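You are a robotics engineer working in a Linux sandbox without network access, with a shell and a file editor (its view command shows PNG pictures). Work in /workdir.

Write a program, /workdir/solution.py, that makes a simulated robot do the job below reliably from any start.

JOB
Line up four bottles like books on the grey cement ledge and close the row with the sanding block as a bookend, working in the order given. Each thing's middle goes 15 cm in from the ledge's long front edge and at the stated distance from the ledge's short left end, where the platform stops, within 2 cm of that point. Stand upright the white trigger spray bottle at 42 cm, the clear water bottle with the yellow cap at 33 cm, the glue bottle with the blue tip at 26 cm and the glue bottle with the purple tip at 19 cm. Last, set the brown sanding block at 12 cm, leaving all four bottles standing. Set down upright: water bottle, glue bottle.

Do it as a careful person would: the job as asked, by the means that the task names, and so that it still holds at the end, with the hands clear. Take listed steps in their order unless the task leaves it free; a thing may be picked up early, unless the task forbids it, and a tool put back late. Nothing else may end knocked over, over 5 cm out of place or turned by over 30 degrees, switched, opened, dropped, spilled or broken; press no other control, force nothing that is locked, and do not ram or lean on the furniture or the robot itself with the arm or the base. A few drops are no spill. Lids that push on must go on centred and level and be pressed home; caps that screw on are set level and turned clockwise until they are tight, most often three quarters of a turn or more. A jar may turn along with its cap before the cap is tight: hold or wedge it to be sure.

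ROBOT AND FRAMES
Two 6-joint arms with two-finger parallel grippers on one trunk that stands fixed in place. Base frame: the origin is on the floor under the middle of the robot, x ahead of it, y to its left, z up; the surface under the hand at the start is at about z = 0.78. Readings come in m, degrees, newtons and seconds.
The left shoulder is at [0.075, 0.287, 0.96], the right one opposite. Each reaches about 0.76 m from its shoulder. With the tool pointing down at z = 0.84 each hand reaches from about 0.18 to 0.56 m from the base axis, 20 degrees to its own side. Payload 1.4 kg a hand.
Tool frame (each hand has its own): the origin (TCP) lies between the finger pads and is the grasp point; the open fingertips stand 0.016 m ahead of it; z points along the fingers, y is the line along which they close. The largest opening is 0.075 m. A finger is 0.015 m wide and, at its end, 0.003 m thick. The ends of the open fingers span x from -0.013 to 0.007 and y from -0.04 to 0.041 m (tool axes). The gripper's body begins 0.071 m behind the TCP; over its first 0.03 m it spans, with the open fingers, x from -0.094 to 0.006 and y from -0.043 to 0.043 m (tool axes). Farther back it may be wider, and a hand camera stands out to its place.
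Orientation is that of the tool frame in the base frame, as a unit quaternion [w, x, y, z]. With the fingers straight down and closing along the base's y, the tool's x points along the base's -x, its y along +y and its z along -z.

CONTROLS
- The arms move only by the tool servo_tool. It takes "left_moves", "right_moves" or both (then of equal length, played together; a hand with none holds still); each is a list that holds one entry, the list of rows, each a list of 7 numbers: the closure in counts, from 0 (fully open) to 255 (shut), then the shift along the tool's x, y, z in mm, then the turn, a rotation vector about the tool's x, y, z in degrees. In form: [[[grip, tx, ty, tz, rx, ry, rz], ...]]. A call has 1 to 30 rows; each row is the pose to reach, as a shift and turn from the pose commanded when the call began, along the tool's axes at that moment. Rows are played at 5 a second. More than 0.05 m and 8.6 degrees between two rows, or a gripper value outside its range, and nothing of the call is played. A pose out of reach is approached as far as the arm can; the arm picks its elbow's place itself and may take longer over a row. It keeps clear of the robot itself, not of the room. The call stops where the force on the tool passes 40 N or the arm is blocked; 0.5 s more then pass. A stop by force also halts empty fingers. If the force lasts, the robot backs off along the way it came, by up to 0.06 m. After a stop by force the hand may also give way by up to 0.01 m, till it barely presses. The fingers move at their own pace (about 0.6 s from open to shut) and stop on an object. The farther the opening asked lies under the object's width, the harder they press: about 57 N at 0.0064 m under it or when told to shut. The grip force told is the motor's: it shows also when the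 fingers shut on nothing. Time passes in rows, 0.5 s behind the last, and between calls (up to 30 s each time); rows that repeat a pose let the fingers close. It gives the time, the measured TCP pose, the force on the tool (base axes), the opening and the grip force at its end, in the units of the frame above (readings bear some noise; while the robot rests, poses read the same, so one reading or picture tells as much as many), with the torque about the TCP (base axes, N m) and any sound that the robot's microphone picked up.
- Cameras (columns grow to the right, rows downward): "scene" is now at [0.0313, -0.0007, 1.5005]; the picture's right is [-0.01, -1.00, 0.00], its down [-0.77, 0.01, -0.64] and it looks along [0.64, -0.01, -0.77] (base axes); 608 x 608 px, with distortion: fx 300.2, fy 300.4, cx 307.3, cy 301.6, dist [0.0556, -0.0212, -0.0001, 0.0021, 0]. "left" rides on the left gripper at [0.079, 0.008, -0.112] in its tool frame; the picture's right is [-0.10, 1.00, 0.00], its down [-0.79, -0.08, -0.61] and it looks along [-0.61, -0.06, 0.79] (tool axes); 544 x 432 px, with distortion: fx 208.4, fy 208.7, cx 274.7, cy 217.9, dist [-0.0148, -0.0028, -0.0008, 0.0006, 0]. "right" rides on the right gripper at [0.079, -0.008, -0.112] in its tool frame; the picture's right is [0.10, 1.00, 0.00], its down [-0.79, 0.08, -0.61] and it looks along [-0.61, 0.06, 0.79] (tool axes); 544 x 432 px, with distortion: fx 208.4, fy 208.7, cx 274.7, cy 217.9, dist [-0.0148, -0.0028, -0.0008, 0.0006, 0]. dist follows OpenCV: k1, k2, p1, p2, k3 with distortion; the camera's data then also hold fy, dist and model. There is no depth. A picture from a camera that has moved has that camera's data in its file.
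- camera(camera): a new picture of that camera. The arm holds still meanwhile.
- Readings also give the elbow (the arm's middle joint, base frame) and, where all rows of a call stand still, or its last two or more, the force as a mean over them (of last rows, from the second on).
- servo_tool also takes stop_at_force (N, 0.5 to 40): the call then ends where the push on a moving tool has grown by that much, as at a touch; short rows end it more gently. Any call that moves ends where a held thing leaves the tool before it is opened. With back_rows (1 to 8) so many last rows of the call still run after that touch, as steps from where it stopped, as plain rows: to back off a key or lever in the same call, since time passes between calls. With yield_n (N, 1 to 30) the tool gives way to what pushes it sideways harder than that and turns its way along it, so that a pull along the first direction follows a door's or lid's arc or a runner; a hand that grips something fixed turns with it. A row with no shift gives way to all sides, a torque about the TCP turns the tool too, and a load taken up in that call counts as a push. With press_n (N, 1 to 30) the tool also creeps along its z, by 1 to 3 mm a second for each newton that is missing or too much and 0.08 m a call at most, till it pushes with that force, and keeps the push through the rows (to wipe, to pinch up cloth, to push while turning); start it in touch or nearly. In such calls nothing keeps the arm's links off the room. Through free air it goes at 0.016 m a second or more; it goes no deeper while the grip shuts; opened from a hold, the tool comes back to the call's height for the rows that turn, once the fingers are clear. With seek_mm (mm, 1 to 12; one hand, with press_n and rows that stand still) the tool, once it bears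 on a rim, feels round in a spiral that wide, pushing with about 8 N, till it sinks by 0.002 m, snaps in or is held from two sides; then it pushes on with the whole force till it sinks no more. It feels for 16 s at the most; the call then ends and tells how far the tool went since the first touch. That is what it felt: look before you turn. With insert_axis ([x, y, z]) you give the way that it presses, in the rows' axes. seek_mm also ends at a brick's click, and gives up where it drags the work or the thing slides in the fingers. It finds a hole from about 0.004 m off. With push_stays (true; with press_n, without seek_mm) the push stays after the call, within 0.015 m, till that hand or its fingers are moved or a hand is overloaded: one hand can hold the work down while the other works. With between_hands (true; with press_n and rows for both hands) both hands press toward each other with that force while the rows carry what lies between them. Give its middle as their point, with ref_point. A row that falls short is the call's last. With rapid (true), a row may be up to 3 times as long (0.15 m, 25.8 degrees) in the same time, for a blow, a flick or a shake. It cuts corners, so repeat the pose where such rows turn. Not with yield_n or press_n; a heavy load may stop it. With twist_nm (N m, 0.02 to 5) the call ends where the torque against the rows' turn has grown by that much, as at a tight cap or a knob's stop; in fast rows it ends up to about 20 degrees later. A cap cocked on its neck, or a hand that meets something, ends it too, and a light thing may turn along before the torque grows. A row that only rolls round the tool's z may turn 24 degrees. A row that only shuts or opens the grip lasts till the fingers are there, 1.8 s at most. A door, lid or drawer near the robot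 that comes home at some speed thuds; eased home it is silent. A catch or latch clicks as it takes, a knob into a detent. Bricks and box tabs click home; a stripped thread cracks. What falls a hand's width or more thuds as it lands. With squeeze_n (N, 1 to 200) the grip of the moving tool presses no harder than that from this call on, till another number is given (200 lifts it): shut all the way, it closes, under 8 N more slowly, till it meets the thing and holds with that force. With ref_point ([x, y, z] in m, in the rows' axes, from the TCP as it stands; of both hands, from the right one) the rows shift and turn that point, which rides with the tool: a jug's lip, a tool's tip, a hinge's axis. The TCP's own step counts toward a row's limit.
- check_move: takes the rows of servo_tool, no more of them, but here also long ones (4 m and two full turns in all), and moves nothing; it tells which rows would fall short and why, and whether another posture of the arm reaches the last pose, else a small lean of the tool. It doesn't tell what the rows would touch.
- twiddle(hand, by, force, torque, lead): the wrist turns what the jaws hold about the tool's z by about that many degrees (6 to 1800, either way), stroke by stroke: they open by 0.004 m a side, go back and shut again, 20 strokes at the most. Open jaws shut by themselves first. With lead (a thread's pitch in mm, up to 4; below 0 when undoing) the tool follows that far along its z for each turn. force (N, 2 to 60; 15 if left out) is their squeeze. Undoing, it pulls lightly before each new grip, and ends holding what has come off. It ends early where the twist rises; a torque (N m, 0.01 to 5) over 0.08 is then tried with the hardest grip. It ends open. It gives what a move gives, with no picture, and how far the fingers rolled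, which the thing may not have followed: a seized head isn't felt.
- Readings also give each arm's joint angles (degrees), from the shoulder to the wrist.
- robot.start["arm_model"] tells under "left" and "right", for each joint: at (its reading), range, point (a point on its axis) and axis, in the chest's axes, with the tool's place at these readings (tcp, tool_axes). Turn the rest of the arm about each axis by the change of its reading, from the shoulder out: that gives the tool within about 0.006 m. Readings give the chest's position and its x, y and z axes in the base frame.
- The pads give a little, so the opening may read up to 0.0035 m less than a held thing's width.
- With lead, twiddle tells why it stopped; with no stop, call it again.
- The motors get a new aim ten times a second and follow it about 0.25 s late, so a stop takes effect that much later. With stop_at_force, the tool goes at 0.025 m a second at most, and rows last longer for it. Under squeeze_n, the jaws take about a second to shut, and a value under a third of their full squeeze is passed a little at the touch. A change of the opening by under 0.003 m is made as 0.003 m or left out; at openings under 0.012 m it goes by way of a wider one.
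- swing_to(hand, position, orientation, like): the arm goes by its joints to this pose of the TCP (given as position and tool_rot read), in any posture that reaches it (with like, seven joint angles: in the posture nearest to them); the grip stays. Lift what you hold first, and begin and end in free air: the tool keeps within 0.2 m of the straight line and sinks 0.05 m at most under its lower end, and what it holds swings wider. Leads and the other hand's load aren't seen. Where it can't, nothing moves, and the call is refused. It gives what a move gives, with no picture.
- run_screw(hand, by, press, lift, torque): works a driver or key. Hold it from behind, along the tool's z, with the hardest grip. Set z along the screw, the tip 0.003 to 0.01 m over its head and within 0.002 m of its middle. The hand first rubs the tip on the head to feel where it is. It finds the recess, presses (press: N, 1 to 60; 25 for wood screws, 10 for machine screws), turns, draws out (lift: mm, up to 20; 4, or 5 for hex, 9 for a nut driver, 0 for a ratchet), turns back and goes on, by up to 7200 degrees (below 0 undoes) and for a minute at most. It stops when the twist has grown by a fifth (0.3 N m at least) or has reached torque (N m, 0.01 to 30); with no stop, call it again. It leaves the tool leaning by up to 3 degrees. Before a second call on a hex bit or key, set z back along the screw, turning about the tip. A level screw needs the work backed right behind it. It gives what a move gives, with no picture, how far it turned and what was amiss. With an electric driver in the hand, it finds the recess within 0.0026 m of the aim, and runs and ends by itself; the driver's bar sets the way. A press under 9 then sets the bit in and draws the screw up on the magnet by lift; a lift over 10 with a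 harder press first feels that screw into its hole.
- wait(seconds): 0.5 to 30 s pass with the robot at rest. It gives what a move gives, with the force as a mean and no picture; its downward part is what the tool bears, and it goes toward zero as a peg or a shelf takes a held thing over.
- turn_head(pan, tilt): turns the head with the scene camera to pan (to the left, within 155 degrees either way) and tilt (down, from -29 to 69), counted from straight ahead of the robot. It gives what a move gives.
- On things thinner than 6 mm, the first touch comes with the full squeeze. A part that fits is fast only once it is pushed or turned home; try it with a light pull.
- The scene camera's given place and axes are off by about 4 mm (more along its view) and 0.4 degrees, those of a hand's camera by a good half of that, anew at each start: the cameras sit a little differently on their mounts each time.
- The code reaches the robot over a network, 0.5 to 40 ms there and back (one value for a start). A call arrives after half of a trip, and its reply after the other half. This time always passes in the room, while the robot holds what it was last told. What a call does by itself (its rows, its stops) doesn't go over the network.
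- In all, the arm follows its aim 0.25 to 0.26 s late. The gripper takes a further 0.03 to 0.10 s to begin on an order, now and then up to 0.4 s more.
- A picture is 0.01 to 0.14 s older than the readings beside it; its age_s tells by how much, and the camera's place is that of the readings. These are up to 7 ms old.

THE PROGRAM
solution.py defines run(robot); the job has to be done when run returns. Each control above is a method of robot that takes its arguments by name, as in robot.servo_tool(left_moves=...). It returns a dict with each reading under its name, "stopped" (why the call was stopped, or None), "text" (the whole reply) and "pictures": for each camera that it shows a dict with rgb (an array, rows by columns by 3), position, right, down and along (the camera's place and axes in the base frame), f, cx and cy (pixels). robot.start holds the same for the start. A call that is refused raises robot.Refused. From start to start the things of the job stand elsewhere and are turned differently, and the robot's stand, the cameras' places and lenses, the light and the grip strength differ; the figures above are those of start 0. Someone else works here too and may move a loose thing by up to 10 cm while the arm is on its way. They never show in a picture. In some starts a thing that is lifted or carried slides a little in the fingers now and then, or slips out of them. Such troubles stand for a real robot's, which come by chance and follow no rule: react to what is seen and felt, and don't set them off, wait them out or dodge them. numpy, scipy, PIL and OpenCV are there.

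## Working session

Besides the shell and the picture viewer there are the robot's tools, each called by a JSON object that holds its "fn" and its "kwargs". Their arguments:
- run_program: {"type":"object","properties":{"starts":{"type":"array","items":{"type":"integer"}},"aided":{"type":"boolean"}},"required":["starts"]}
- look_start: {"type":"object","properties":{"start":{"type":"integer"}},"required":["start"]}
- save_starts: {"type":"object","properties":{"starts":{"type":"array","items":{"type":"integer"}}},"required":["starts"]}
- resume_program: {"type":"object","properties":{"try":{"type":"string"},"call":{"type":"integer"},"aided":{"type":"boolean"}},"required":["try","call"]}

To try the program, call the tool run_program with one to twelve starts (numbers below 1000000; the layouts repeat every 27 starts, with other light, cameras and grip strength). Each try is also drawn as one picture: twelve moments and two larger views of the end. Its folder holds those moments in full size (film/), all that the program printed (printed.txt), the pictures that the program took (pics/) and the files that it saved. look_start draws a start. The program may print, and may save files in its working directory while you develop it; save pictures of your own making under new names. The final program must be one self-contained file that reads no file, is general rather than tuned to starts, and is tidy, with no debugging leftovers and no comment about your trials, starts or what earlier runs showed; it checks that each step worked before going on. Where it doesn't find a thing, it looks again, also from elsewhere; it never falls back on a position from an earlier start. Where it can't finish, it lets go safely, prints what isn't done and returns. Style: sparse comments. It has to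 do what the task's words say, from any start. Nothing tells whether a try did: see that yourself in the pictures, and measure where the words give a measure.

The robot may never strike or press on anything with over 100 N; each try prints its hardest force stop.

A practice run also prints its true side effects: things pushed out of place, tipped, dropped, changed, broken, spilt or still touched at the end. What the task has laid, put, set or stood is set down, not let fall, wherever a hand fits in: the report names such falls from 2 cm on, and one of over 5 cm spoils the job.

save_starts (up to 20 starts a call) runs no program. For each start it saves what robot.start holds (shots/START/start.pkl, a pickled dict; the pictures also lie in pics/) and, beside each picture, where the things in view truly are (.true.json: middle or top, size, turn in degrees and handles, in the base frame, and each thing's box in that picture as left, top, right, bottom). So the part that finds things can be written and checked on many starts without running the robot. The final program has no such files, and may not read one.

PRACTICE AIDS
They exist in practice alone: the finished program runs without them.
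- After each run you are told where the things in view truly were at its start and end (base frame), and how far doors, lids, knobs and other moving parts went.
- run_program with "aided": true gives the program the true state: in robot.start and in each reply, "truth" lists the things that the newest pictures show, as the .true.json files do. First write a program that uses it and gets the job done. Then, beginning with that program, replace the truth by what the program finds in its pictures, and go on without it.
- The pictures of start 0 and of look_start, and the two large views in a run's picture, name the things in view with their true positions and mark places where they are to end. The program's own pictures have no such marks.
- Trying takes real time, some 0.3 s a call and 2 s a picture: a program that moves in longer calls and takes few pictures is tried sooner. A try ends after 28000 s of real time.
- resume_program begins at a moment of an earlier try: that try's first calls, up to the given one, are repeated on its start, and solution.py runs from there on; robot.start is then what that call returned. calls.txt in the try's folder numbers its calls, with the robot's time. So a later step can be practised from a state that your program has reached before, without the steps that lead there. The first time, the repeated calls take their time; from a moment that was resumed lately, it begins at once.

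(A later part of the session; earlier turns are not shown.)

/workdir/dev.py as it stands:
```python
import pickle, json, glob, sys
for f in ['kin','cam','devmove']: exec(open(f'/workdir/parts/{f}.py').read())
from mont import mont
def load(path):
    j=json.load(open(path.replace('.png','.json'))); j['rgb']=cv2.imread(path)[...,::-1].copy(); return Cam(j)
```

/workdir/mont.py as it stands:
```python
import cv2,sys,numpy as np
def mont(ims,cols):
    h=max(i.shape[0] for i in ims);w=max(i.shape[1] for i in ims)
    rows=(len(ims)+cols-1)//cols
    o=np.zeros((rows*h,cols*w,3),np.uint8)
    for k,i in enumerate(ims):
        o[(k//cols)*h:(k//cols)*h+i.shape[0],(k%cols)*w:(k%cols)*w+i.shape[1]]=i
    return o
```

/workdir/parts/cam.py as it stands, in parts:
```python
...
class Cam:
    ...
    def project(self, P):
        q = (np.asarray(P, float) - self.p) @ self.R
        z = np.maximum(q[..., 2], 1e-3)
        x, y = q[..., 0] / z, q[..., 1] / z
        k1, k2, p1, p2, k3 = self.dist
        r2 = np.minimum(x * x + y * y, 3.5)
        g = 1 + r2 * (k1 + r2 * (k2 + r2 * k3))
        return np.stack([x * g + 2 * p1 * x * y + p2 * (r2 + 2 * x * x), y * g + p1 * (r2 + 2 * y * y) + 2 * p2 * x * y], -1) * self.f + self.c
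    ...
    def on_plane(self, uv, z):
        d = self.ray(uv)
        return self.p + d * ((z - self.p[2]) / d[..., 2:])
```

{"fn": "run_program", "kwargs": {"starts": [108,109,110,111,112,113,114,115,116,117,118,119], "aided": true}}

```text
start 108: the program ran to its end; ended at 7 s after 4 calls; force stops 0; side effects: none; picture: runs/007_start108/film.png
truly, at the start (base frame, m): spray bottle middle [0.371, -0.202, 0.915], turned -90.0 degrees; cement end top [0.51, 0.08, 0.78], turned -90.0 degrees; water bottle middle [0.646, -0.141, 0.886], turned 89.0 degrees; glue bottle middle [0.58, -0.01, 0.867], turned -90.0 degrees; glue bottle middle [0.58, 0.1, 0.867], turned -90.0 degrees; sanding block middle [0.356, 0.185, 0.795], turned -90.0 degrees; spray bottle trigger middle [0.371, -0.165, 1.005], turned to -0.0 degrees (shut 0.0, open 20.0); paint brush middle [0.43, -0.35, 0.788], turned 0.0 degrees; rubber stamp middle [0.61, -0.41, 0.819], turned -75.0 degrees
truly, at the end (base frame, m): spray bottle middle [0.371, -0.202, 0.915], turned -90.0 degrees; cement end top [0.51, 0.08, 0.78], turned -90.0 degrees; water bottle middle [0.646, -0.141, 0.886], turned 89.0 degrees; glue bottle middle [0.58, -0.01, 0.867], turned -90.0 degrees; glue bottle middle [0.58, 0.1, 0.867], turned -90.0 degrees; sanding block middle [0.356, 0.185, 0.795], turned -90.0 degrees; spray bottle trigger middle [0.371, -0.165, 1.005], turned to -0.0 degrees (shut 0.0, open 20.0); paint brush middle [0.43, -0.35, 0.788], turned 0.0 degrees
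truly, parts that move: spray bottle trigger turns from 0 (shut) to 20 (open) degrees: -0 at the start, -0 to -0 on the way, -0 at the end

start 109: the program ran to its end; ended at 6 s after 4 calls; force stops 0; side effects: none; picture: runs/007_start109/film.png
truly, at the start (base frame, m): spray bottle middle [0.466, -0.204, 0.915], turned -90.0 degrees; cement end top [0.51, 0.13, 0.78], turned -90.0 degrees; water bottle middle [0.57, -0.07, 0.886], turned -90.0 degrees; glue bottle middle [0.58, 0.04, 0.867], turned -90.0 degrees; glue bottle middle [0.58, 0.15, 0.867], turned -90.0 degrees; sanding block middle [0.337, 0.098, 0.795], turned -90.0 degrees; paint brush middle [0.43, -0.3, 0.788], turned 0.0 degrees; spray bottle trigger middle [0.466, -0.167, 1.005], turned to -0.0 degrees (shut 0.0, open 20.0); rubber stamp middle [0.61, -0.36, 0.819], turned -75.0 degrees; lid middle [0.57, -0.07, 0.99], turned -90.0 degrees
truly, at the end (base frame, m): spray bottle middle [0.466, -0.204, 0.915], turned -90.0 degrees; cement end top [0.51, 0.13, 0.78], turned -90.0 degrees; water bottle middle [0.57, -0.07, 0.886], turned -90.0 degrees; glue bottle middle [0.58, 0.04, 0.867], turned -90.0 degrees; glue bottle middle [0.58, 0.15, 0.867], turned -90.0 degrees; sanding block middle [0.337, 0.098, 0.795], turned -90.0 degrees; spray bottle trigger middle [0.466, -0.167, 1.005], turned to -0.0 degrees (shut 0.0, open 20.0); paint brush middle [0.43, -0.3, 0.788], turned 0.0 degrees
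truly, parts that move: spray bottle trigger turns from 0 (shut) to 20 (open) degrees: -0 at the start, -0 to -0 on the way, -0 at the end

start 110: the program ran to its end; ended at 7 s after 4 calls; force stops 0; side effects: none; picture: runs/007_start110/film.png
truly, at the start (base frame, m): spray bottle middle [0.498, -0.167, 0.915], turned -90.0 degrees; cement end top [0.56, 0.08, 0.78], turned -90.0 degrees; water bottle middle [0.598, -0.137, 0.886], turned 94.0 degrees; glue bottle middle [0.63, -0.01, 0.867], turned -90.0 degrees; glue bottle middle [0.63, 0.1, 0.867], turned -90.0 degrees; sanding block middle [0.413, 0.184, 0.795], turned -90.0 degrees; paint brush middle [0.48, -0.35, 0.788], turned 0.0 degrees; spray bottle trigger middle [0.498, -0.13, 1.005], turned to -0.0 degrees (shut 0.0, open 20.0); lid middle [0.598, -0.137, 0.99], turned 94.0 degrees; rubber stamp middle [0.66, -0.41, 0.819], turned -75.0 degrees
truly, at the end (base frame, m): spray bottle middle [0.498, -0.167, 0.915], turned -90.0 degrees; cement end top [0.56, 0.08, 0.78], turned -90.0 degrees; water bottle middle [0.598, -0.137, 0.886], turned 94.0 degrees; glue bottle middle [0.63, -0.01, 0.867], turned -90.0 degrees; glue bottle middle [0.63, 0.1, 0.867], turned -90.0 degrees; sanding block middle [0.413, 0.184, 0.795], turned -90.0 degrees; paint brush middle [0.48, -0.35, 0.788], turned 0.0 degrees
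truly, parts that move: spray bottle trigger turns from 0 (shut) to 20 (open) degrees: -0 at the start, -0 to -0 on the way, -0 at the end

start 111: the program ran to its end; ended at 7 s after 4 calls; force stops 0; side effects: none; picture: runs/007_start111/film.png
truly, at the start (base frame, m): spray bottle middle [0.433, -0.307, 0.915], turned -90.0 degrees; cement end top [0.56, 0.03, 0.78], turned -90.0 degrees; water bottle middle [0.691, -0.183, 0.886], turned 91.0 degrees; glue bottle middle [0.63, -0.06, 0.867], turned -90.0 degrees; glue bottle middle [0.63, 0.05, 0.867], turned -90.0 degrees; sanding block middle [0.395, 0.09, 0.795], turned -90.0 degrees; spray bottle trigger middle [0.433, -0.27, 1.005], turned to -0.0 degrees (shut 0.0, open 20.0); paint brush middle [0.48, -0.4, 0.788], turned 0.0 degrees
truly, at the end (base frame, m): spray bottle middle [0.433, -0.307, 0.915], turned -90.0 degrees; cement end top [0.56, 0.03, 0.78], turned -90.0 degrees; water bottle middle [0.691, -0.183, 0.886], turned 91.0 degrees; glue bottle middle [0.63, -0.06, 0.867], turned -90.0 degrees; glue bottle middle [0.63, 0.05, 0.867], turned -90.0 degrees; sanding block middle [0.395, 0.09, 0.795], turned -90.0 degrees; spray bottle trigger middle [0.433, -0.27, 1.005], turned to -0.0 degrees (shut 0.0, open 20.0); paint brush middle [0.48, -0.4, 0.788], turned 0.0 degrees
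truly, parts that move: spray bottle trigger turns from 0 (shut) to 20 (open) degrees: -0 at the start, -0 to -0 on the way, -0 at the end

start 112: the program ran to its end; ended at 7 s after 4 calls; force stops 0; side effects: none; picture: runs/007_start112/film.png
truly, at the start (base frame, m): spray bottle middle [0.447, -0.252, 0.915], turned -90.0 degrees; cement end top [0.51, 0.08, 0.78], turned -90.0 degrees; water bottle middle [0.622, -0.125, 0.886], turned -86.0 degrees; glue bottle middle [0.58, -0.01, 0.867], turned -90.0 degrees; glue bottle middle [0.58, 0.1, 0.867], turned -90.0 degrees; sanding block middle [0.322, 0.059, 0.795], turned -90.0 degrees; spray bottle trigger middle [0.447, -0.215, 1.005], turned to -0.0 degrees (shut 0.0, open 20.0); paint brush middle [0.43, -0.35, 0.788], turned 0.0 degrees; rubber stamp middle [0.61, -0.41, 0.819], turned -75.0 degrees; lid middle [0.622, -0.125, 0.99], turned -86.0 degrees
truly, at the end (base frame, m): spray bottle middle [0.447, -0.252, 0.915], turned -90.0 degrees; cement end top [0.51, 0.08, 0.78], turned -90.0 degrees; water bottle middle [0.622, -0.125, 0.886], turned -86.0 degrees; glue bottle middle [0.58, -0.01, 0.867], turned -90.0 degrees; glue bottle middle [0.58, 0.1, 0.867], turned -90.0 degrees; sanding block middle [0.322, 0.059, 0.795], turned -90.0 degrees; spray bottle trigger middle [0.447, -0.215, 1.005], turned to -0.0 degrees (shut 0.0, open 20.0); paint brush middle [0.43, -0.35, 0.788], turned 0.0 degrees
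truly, parts that move: spray bottle trigger turns from 0 (shut) to 20 (open) degrees: -0 at the start, -0 to -0 on the way, -0 at the end

start 113: the program ran to its end; ended at 7 s after 4 calls; force stops 0; side effects: none; picture: runs/007_start113/film.png
truly, at the start (base frame, m): spray bottle middle [0.551, -0.139, 0.915], turned -90.0 degrees; cement end top [0.61, 0.08, 0.78], turned -90.0 degrees; water bottle middle [0.686, -0.093, 0.886], turned -180.0 degrees; glue bottle middle [0.68, -0.01, 0.867], turned -90.0 degrees; glue bottle middle [0.68, 0.1, 0.867], turned -90.0 degrees; sanding block middle [0.453, 0.207, 0.795], turned -90.0 degrees; paint brush middle [0.53, -0.35, 0.788], turned 0.0 degrees; spray bottle trigger middle [0.551, -0.102, 1.005], turned to -0.0 degrees (shut 0.0, open 20.0)
truly, at the end (base frame, m): spray bottle middle [0.551, -0.139, 0.915], turned -90.0 degrees; cement end top [0.61, 0.08, 0.78], turned -90.0 degrees; water bottle middle [0.686, -0.093, 0.886], turned -180.0 degrees; glue bottle middle [0.68, -0.01, 0.867], turned -90.0 degrees; glue bottle middle [0.68, 0.1, 0.867], turned -90.0 degrees; sanding block middle [0.453, 0.207, 0.795], turned -90.0 degrees; paint brush middle [0.53, -0.35, 0.788], turned 0.0 degrees
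truly, parts that move: spray bottle trigger turns from 0 (shut) to 20 (open) degrees: -0 at the start, -0 to -0 on the way, -0 at the end

start 114: the program ran to its end; ended at 9 s after 6 calls; force stops 0; side effects: none; picture: runs/007_start114/film.png
truly, at the start (base frame, m): spray bottle middle [0.445, -0.206, 0.915], turned -90.0 degrees; cement end top [0.61, 0.13, 0.78], turned -90.0 degrees; water bottle middle [0.719, -0.067, 0.886], turned -1.0 degrees; glue bottle middle [0.68, 0.04, 0.867], turned -90.0 degrees; glue bottle middle [0.68, 0.15, 0.867], turned -90.0 degrees; sanding block middle [0.418, 0.055, 0.795], turned -90.0 degrees; spray bottle trigger middle [0.445, -0.17, 1.005], turned to -0.0 degrees (shut 0.0, open 20.0); paint brush middle [0.53, -0.3, 0.788], turned 0.0 degrees; rubber stamp middle [0.71, -0.36, 0.819], turned -75.0 degrees; ink pad middle [0.74, -0.21, 0.788], turned -90.0 degrees
truly, at the end (base frame, m): spray bottle middle [0.445, -0.206, 0.915], turned -90.0 degrees; cement end top [0.61, 0.13, 0.78], turned -90.0 degrees; water bottle middle [0.719, -0.067, 0.886], turned -1.0 degrees; glue bottle middle [0.68, 0.04, 0.867], turned -90.0 degrees; glue bottle middle [0.68, 0.15, 0.867], turned -90.0 degrees; sanding block middle [0.418, 0.055, 0.795], turned -90.0 degrees; spray bottle trigger middle [0.445, -0.17, 1.005], turned to -0.0 degrees (shut 0.0, open 20.0)
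truly, parts that move: spray bottle trigger turns from 0 (shut) to 20 (open) degrees: -0 at the start, -0 to -0 on the way, -0 at the end

start 115: the program ran to its end; ended at 9 s after 6 calls; force stops 0; side effects: none; picture: runs/007_start115/film.png
truly, at the start (base frame, m): spray bottle middle [0.5, -0.172, 0.915], turned -90.0 degrees; cement end top [0.56, 0.08, 0.78], turned -90.0 degrees; water bottle middle [0.62, -0.12, 0.886], turned -90.0 degrees; glue bottle middle [0.63, -0.01, 0.867], turned -90.0 degrees; glue bottle middle [0.63, 0.1, 0.867], turned -90.0 degrees; sanding block middle [0.4, 0.066, 0.795], turned -90.0 degrees; paint brush middle [0.48, -0.35, 0.788], turned 0.0 degrees; spray bottle trigger middle [0.5, -0.136, 1.005], turned to -0.0 degrees (shut 0.0, open 20.0); rubber stamp middle [0.66, -0.41, 0.819], turned -75.0 degrees; ink pad middle [0.69, -0.26, 0.788], turned -90.0 degrees; lid middle [0.62, -0.12, 0.99], turned -90.0 degrees
truly, at the end (base frame, m): spray bottle middle [0.5, -0.172, 0.915], turned -90.0 degrees; cement end top [0.56, 0.08, 0.78], turned -90.0 degrees; water bottle middle [0.62, -0.12, 0.886], turned -90.0 degrees; glue bottle middle [0.63, -0.01, 0.867], turned -90.0 degrees; glue bottle middle [0.63, 0.1, 0.867], turned -90.0 degrees; sanding block middle [0.4, 0.066, 0.795], turned -90.0 degrees; paint brush middle [0.48, -0.35, 0.788], turned 0.0 degrees
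truly, parts that move: spray bottle trigger turns from 0 (shut) to 20 (open) degrees: -0 at the start, -0 to -0 on the way, -0 at the end

start 116: the program ran to its end; ended at 7 s after 4 calls; force stops 0; side effects: none; picture: runs/007_start116/film.png
truly, at the start (base frame, m): spray bottle middle [0.526, -0.16, 0.915], turned -90.0 degrees; cement end top [0.56, 0.08, 0.78], turned -90.0 degrees; water bottle middle [0.62, -0.12, 0.886], turned -90.0 degrees; glue bottle middle [0.63, -0.01, 0.867], turned -90.0 degrees; glue bottle middle [0.63, 0.1, 0.867], turned -90.0 degrees; sanding block middle [0.405, 0.182, 0.795], turned -90.0 degrees; paint brush middle [0.48, -0.35, 0.788], turned 0.0 degrees; spray bottle trigger middle [0.526, -0.124, 1.005], turned to -0.0 degrees (shut 0.0, open 20.0); lid middle [0.62, -0.12, 0.99], turned -90.0 degrees; rubber stamp middle [0.66, -0.41, 0.819], turned -75.0 degrees
truly, at the end (base frame, m): spray bottle middle [0.526, -0.16, 0.915], turned -90.0 degrees; cement end top [0.56, 0.08, 0.78], turned -90.0 degrees; water bottle middle [0.62, -0.12, 0.886], turned -90.0 degrees; glue bottle middle [0.63, -0.01, 0.867], turned -90.0 degrees; glue bottle middle [0.63, 0.1, 0.867], turned -90.0 degrees; sanding block middle [0.405, 0.182, 0.795], turned -90.0 degrees; paint brush middle [0.48, -0.35, 0.788], turned 0.0 degrees
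truly, parts that move: spray bottle trigger turns from 0 (shut) to 20 (open) degrees: -0 at the start, -0 to -0 on the way, -0 at the end

start 117: the program ran to its end; ended at 7 s after 4 calls; force stops 0; side effects: none; picture: runs/007_start117/film.png
truly, at the start (base frame, m): spray bottle middle [0.468, -0.192, 0.915], turned -90.0 degrees; cement end top [0.56, 0.08, 0.78], turned -90.0 degrees; water bottle middle [0.596, -0.103, 0.886], turned -2.0 degrees; glue bottle middle [0.63, -0.01, 0.867], turned -90.0 degrees; glue bottle middle [0.63, 0.1, 0.867], turned -90.0 degrees; sanding block middle [0.393, 0.005, 0.795], turned -90.0 degrees; paint brush middle [0.48, -0.35, 0.788], turned 0.0 degrees; spray bottle trigger middle [0.468, -0.155, 1.005], turned to -0.0 degrees (shut 0.0, open 20.0); lid middle [0.596, -0.103, 0.99], turned -2.0 degrees; rubber stamp middle [0.66, -0.41, 0.819], turned -75.0 degrees
truly, at the end (base frame, m): spray bottle middle [0.468, -0.192, 0.915], turned -90.0 degrees; cement end top [0.56, 0.08, 0.78], turned -90.0 degrees; water bottle middle [0.596, -0.103, 0.886], turned -2.0 degrees; glue bottle middle [0.63, -0.01, 0.867], turned -90.0 degrees; glue bottle middle [0.63, 0.1, 0.867], turned -90.0 degrees; sanding block middle [0.393, 0.005, 0.795], turned -90.0 degrees; spray bottle trigger middle [0.468, -0.155, 1.005], turned to -0.0 degrees (shut 0.0, open 20.0); paint brush middle [0.48, -0.35, 0.788], turned 0.0 degrees
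truly, parts that move: spray bottle trigger turns from 0 (shut) to 20 (open) degrees: -0 at the start, -0 to -0 on the way, -0 at the end

start 118: the program ran to its end; ended at 7 s after 4 calls; force stops 0; side effects: none; picture: runs/007_start118/film.png
truly, at the start (base frame, m): spray bottle middle [0.522, -0.139, 0.915], turned -90.0 degrees; cement end top [0.56, 0.08, 0.78], turned -90.0 degrees; water bottle middle [0.62, -0.12, 0.886], turned -90.0 degrees; glue bottle middle [0.63, -0.01, 0.867], turned -90.0 degrees; glue bottle middle [0.63, 0.1, 0.867], turned -90.0 degrees; sanding block middle [0.395, 0.195, 0.795], turned -90.0 degrees; paint brush middle [0.48, -0.35, 0.788], turned 0.0 degrees; spray bottle trigger middle [0.522, -0.102, 1.005], turned to -0.0 degrees (shut 0.0, open 20.0); lid middle [0.62, -0.12, 0.99], turned -90.0 degrees; rubber stamp middle [0.66, -0.41, 0.819], turned -75.0 degrees
truly, at the end (base frame, m): spray bottle middle [0.522, -0.139, 0.915], turned -90.0 degrees; cement end top [0.56, 0.08, 0.78], turned -90.0 degrees; water bottle middle [0.62, -0.12, 0.886], turned -90.0 degrees; glue bottle middle [0.63, -0.01, 0.867], turned -90.0 degrees; glue bottle middle [0.63, 0.1, 0.867], turned -90.0 degrees; sanding block middle [0.395, 0.195, 0.795], turned -90.0 degrees; paint brush middle [0.48, -0.35, 0.788], turned 0.0 degrees
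truly, parts that move: spray bottle trigger turns from 0 (shut) to 20 (open) degrees: -0 at the start, -0 to -0 on the way, -0 at the end

start 119: the program ran to its end; ended at 7 s after 4 calls; force stops 0; side effects: none; picture: runs/007_start119/film.png
truly, at the start (base frame, m): spray bottle middle [0.401, -0.197, 0.915], turned -90.0 degrees; cement end top [0.51, 0.08, 0.78], turned -90.0 degrees; water bottle middle [0.616, -0.094, 0.886], turned 93.0 degrees; glue bottle middle [0.58, -0.01, 0.867], turned -90.0 degrees; glue bottle middle [0.58, 0.1, 0.867], turned -90.0 degrees; sanding block middle [0.326, 0.11, 0.795], turned -90.0 degrees; paint brush middle [0.43, -0.35, 0.788], turned 0.0 degrees; spray bottle trigger middle [0.401, -0.16, 1.005], turned to -0.0 degrees (shut 0.0, open 20.0); rubber stamp middle [0.61, -0.41, 0.819], turned -75.0 degrees; lid middle [0.616, -0.094, 0.99], turned 93.0 degrees
truly, at the end (base frame, m): spray bottle middle [0.401, -0.197, 0.915], turned -90.0 degrees; cement end top [0.51, 0.08, 0.78], turned -90.0 degrees; water bottle middle [0.616, -0.094, 0.886], turned 93.0 degrees; glue bottle middle [0.58, -0.01, 0.867], turned -90.0 degrees; glue bottle middle [0.58, 0.1, 0.867], turned -90.0 degrees; sanding block middle [0.326, 0.11, 0.795], turned -90.0 degrees; spray bottle trigger middle [0.401, -0.16, 1.005], turned to -0.0 degrees (shut 0.0, open 20.0); paint brush middle [0.43, -0.35, 0.788], turned 0.0 degrees
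truly, parts that move: spray bottle trigger turns from 0 (shut) to 20 (open) degrees: -0 at the start, -0 to -0 on the way, -0 at the end
```

```bash
cd /workdir; cat >> dev.py <<'E'
def truth_of(layout):
    th={}
    for c in ['scene','left','right']:
        for t in json.load(open(f'/workdir/shots/{layout%27}/pics/000_{c}.true.json'))['things']:
            n=t['name']
            if n=='glue bottle': th.setdefault('g',{})[t['centre'][1]]=t
            else: th[n]=t
    g=[th['g'][k] for k in sorted(th['g'])]
    o={'spray':th['spray bottle'],'water':th['water bottle'],'blue':g[0],'purple':g[1],'block':th['sanding block']}
    o={k:np.array([*v['centre'][:2],v['yaw']+180]) for k,v in o.items()}
    c=th['cement end']['top']; o['corner']=np.array([c[0]-0.22,c[1]+0.275]); return o
E
python3 - <<'E'
from dev import *
fs=[sorted(glob.glob(d+'/pics/*_scene.png'))[-1] for d in sorted(glob.glob('runs/007_*'))]
cv2.imwrite('v/a.png',mont([cv2.imread(f)[170:450,100:560] for f in fs],4))
E
```

```text
(no output)
```

View /workdir/v/a.png

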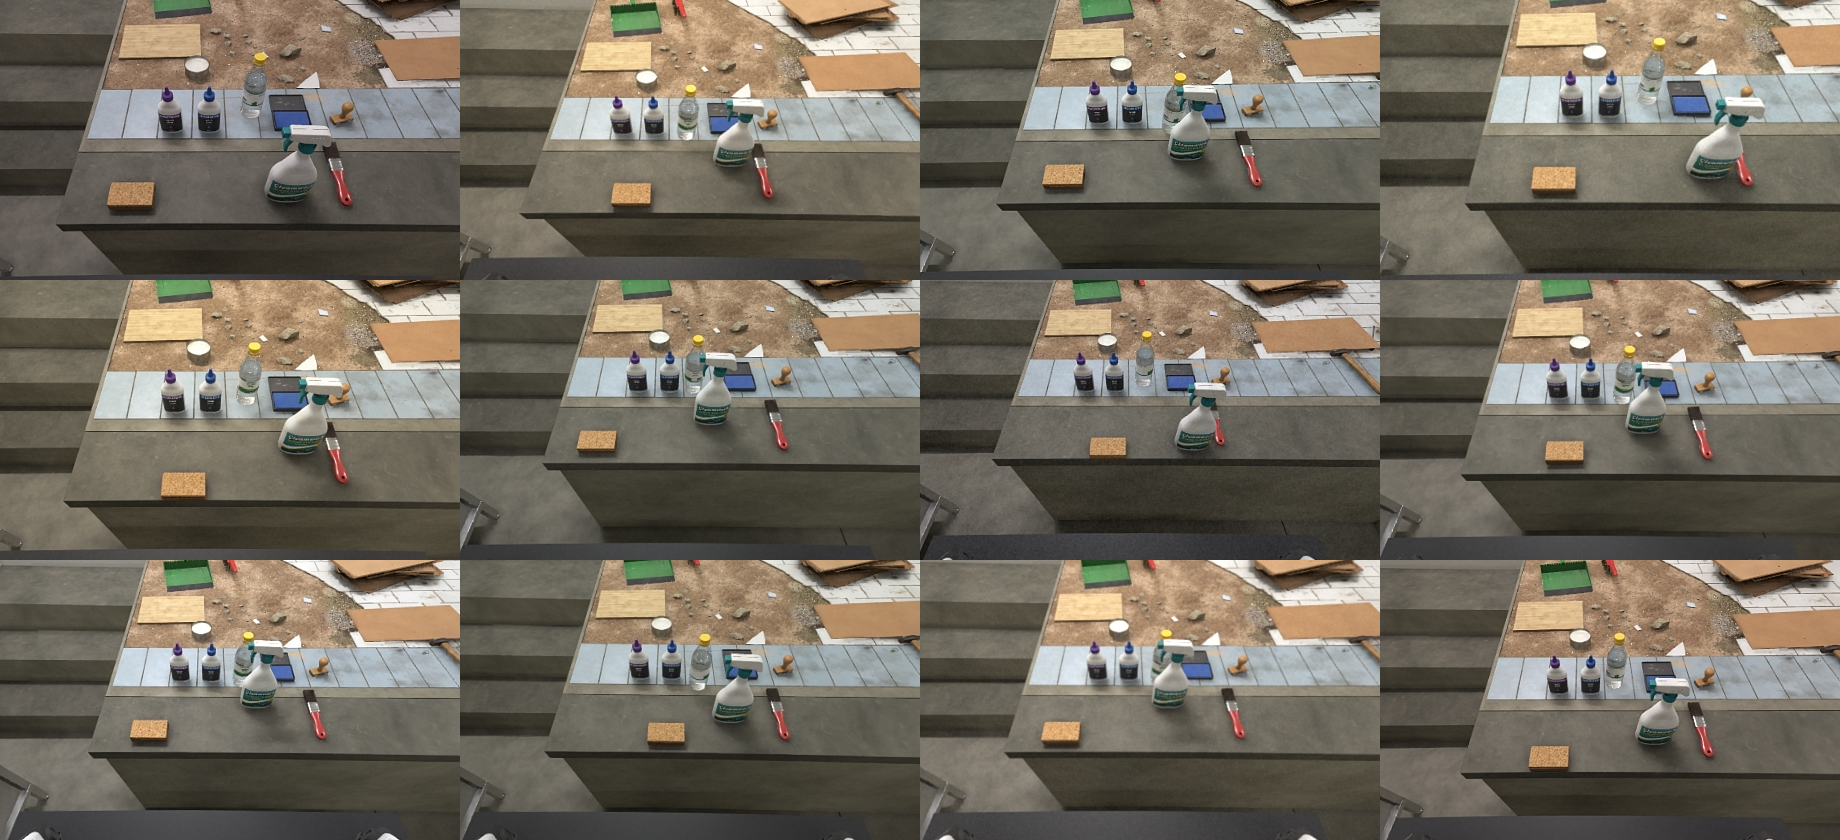

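```bash
cd /workdir; cat >> dev.py <<'E'
def parked():
    return [(int(d.split('start')[1]),sorted(glob.glob(d+'/pics/*_scene.png'))[-1]) for d in sorted(glob.glob('/workdir/runs/007_*'))]+[(0,'/workdir/runs/004_start0/pics/005_scene.png')]
E
python3 - <<'E'
from dev import *
ims=[]
np.set_printoptions(linewidth=250)
for n,f in parked()[:12:2]:
    c=load(f); T=truth_of(n)['corner']
    x=np.arange(0.45,-0.12,-0.001); y=np.arange(0.15,-0.4,-0.001); Y,X=np.meshgrid(y+T[1],x+T[0])
    uv=c.project(np.stack([X,Y,0*X+.78],-1)).astype(np.float32); im=cv2.remap(c.rgb[...,::-1],uv[...,0],uv[...,1],cv2.INTER_LINEAR)
    print(np.median(im[:,170:].mean(-1),1)[::-1][::8].astype(int))
    im=(255*(im/255.)**.6).astype(np.uint8)
    cv2.drawMarker(im,(150,450),(0,0,255),markerSize=10); ims.append(im)
cv2.imwrite('v/a.png',mont(ims,3))
c=load('shots/5/pics/000_scene.png'); 
for z in (.85,.87,.893): print(z,c.on_plane(np.array([[300.,410],[300,554],[555,546],[307,525],[120,480]]),z).round(3).tolist())
E
```

```text
[ 64  51  42  42  41  40  38  39  48  49  49  50  49  39  29  54  88  88  87  88  88  90  97  97  96  96  96  95  96  97  95  96  97  97  97  97  96  96  96  96  96  77 121 119 118 115 114  96 159 158 158 154 159 163 169 173 172 173 174 174 173 172
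 174 176 178 178 176 175 176 176 177 177]
[ 51  53  53  52  53  53  54  53  53  53  53  54  32  31 103 105 103 102 104 102 103 112 112 112 113 112 111 112 113 109 109 111 111 110 110 109 109 109 109  78 140 136 133 131 127 134 191 186 184 186 188 191 196 197 197 196 197 196 195 195 196 199
 200 200 199 200 199 200 199 195 140 129]
[ 78  74  53  54  52  50  48  50  60  62  61  63  60  42  37  61 106 112 112 113 114 113 114 115 115 112 113 114 115 116 117 118 118 118 118 118 117 116 117 117 119  77 145 144 142 137 133 167 196 194 193 195 201 201 206 207 208 208 209 208 207 206
 210 211 212 211 210 210 211 211 211 211]
[ 51  50  49  51  52  54  53  54  55  55  56  55  44  34  34  78  98 104 104 106 104 105 105 105 106 104 104 104 105 105 105 105 105 104 104 103 103 104 103 104  99 116 127 128 125 122 115 168 161 161 164 168 173 179 181 181 183 182 182 181 182 181
 182 186 186 187 188 188 188 188 188 168]
[ 52  52  56  58  57  58  58  59  59  58  58  58  57  40  36  39 113 110 110 110 112 108 121 121 121 121 120 119 120 120 118 119 119 119 119 119 118 118 118 117 119 114 149 145 143 139 134 166 192 188 193 194 198 205 210 212 212 211 212 213 212 211
 212 214 215 215 214 215 215 215 214 213]
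[ 57  57  62  64  63  62  64  64  63  62  64  63  62  49  39  46 113 113 114 112 114 125 126 125 124 124 124 123 122 120 120 122 122 122 122 121 121 120 120 120 120 114 143 148 148 145 142 139 185 187 185 186 189 194 198 204 206 209 214 214 212 212
 211 213 216 217 217 217 218 217 216 216]
0.85 [[0.164, 0.011, 0.85], [-0.071, 0.014, 0.85], [-0.07, -0.436, 0.85], [-0.033, 0.001, 0.85], [0.047, 0.369, 0.85]]
0.87 [[0.16, 0.011, 0.87], [-0.068, 0.014, 0.87], [-0.067, -0.422, 0.87], [-0.031, 0.001, 0.87], [0.046, 0.358, 0.87]]
0.893 [[0.155, 0.01, 0.893], [-0.064, 0.013, 0.893], [-0.064, -0.407, 0.893], [-0.029, 0.001, 0.893], [0.046, 0.344, 0.893]]
```

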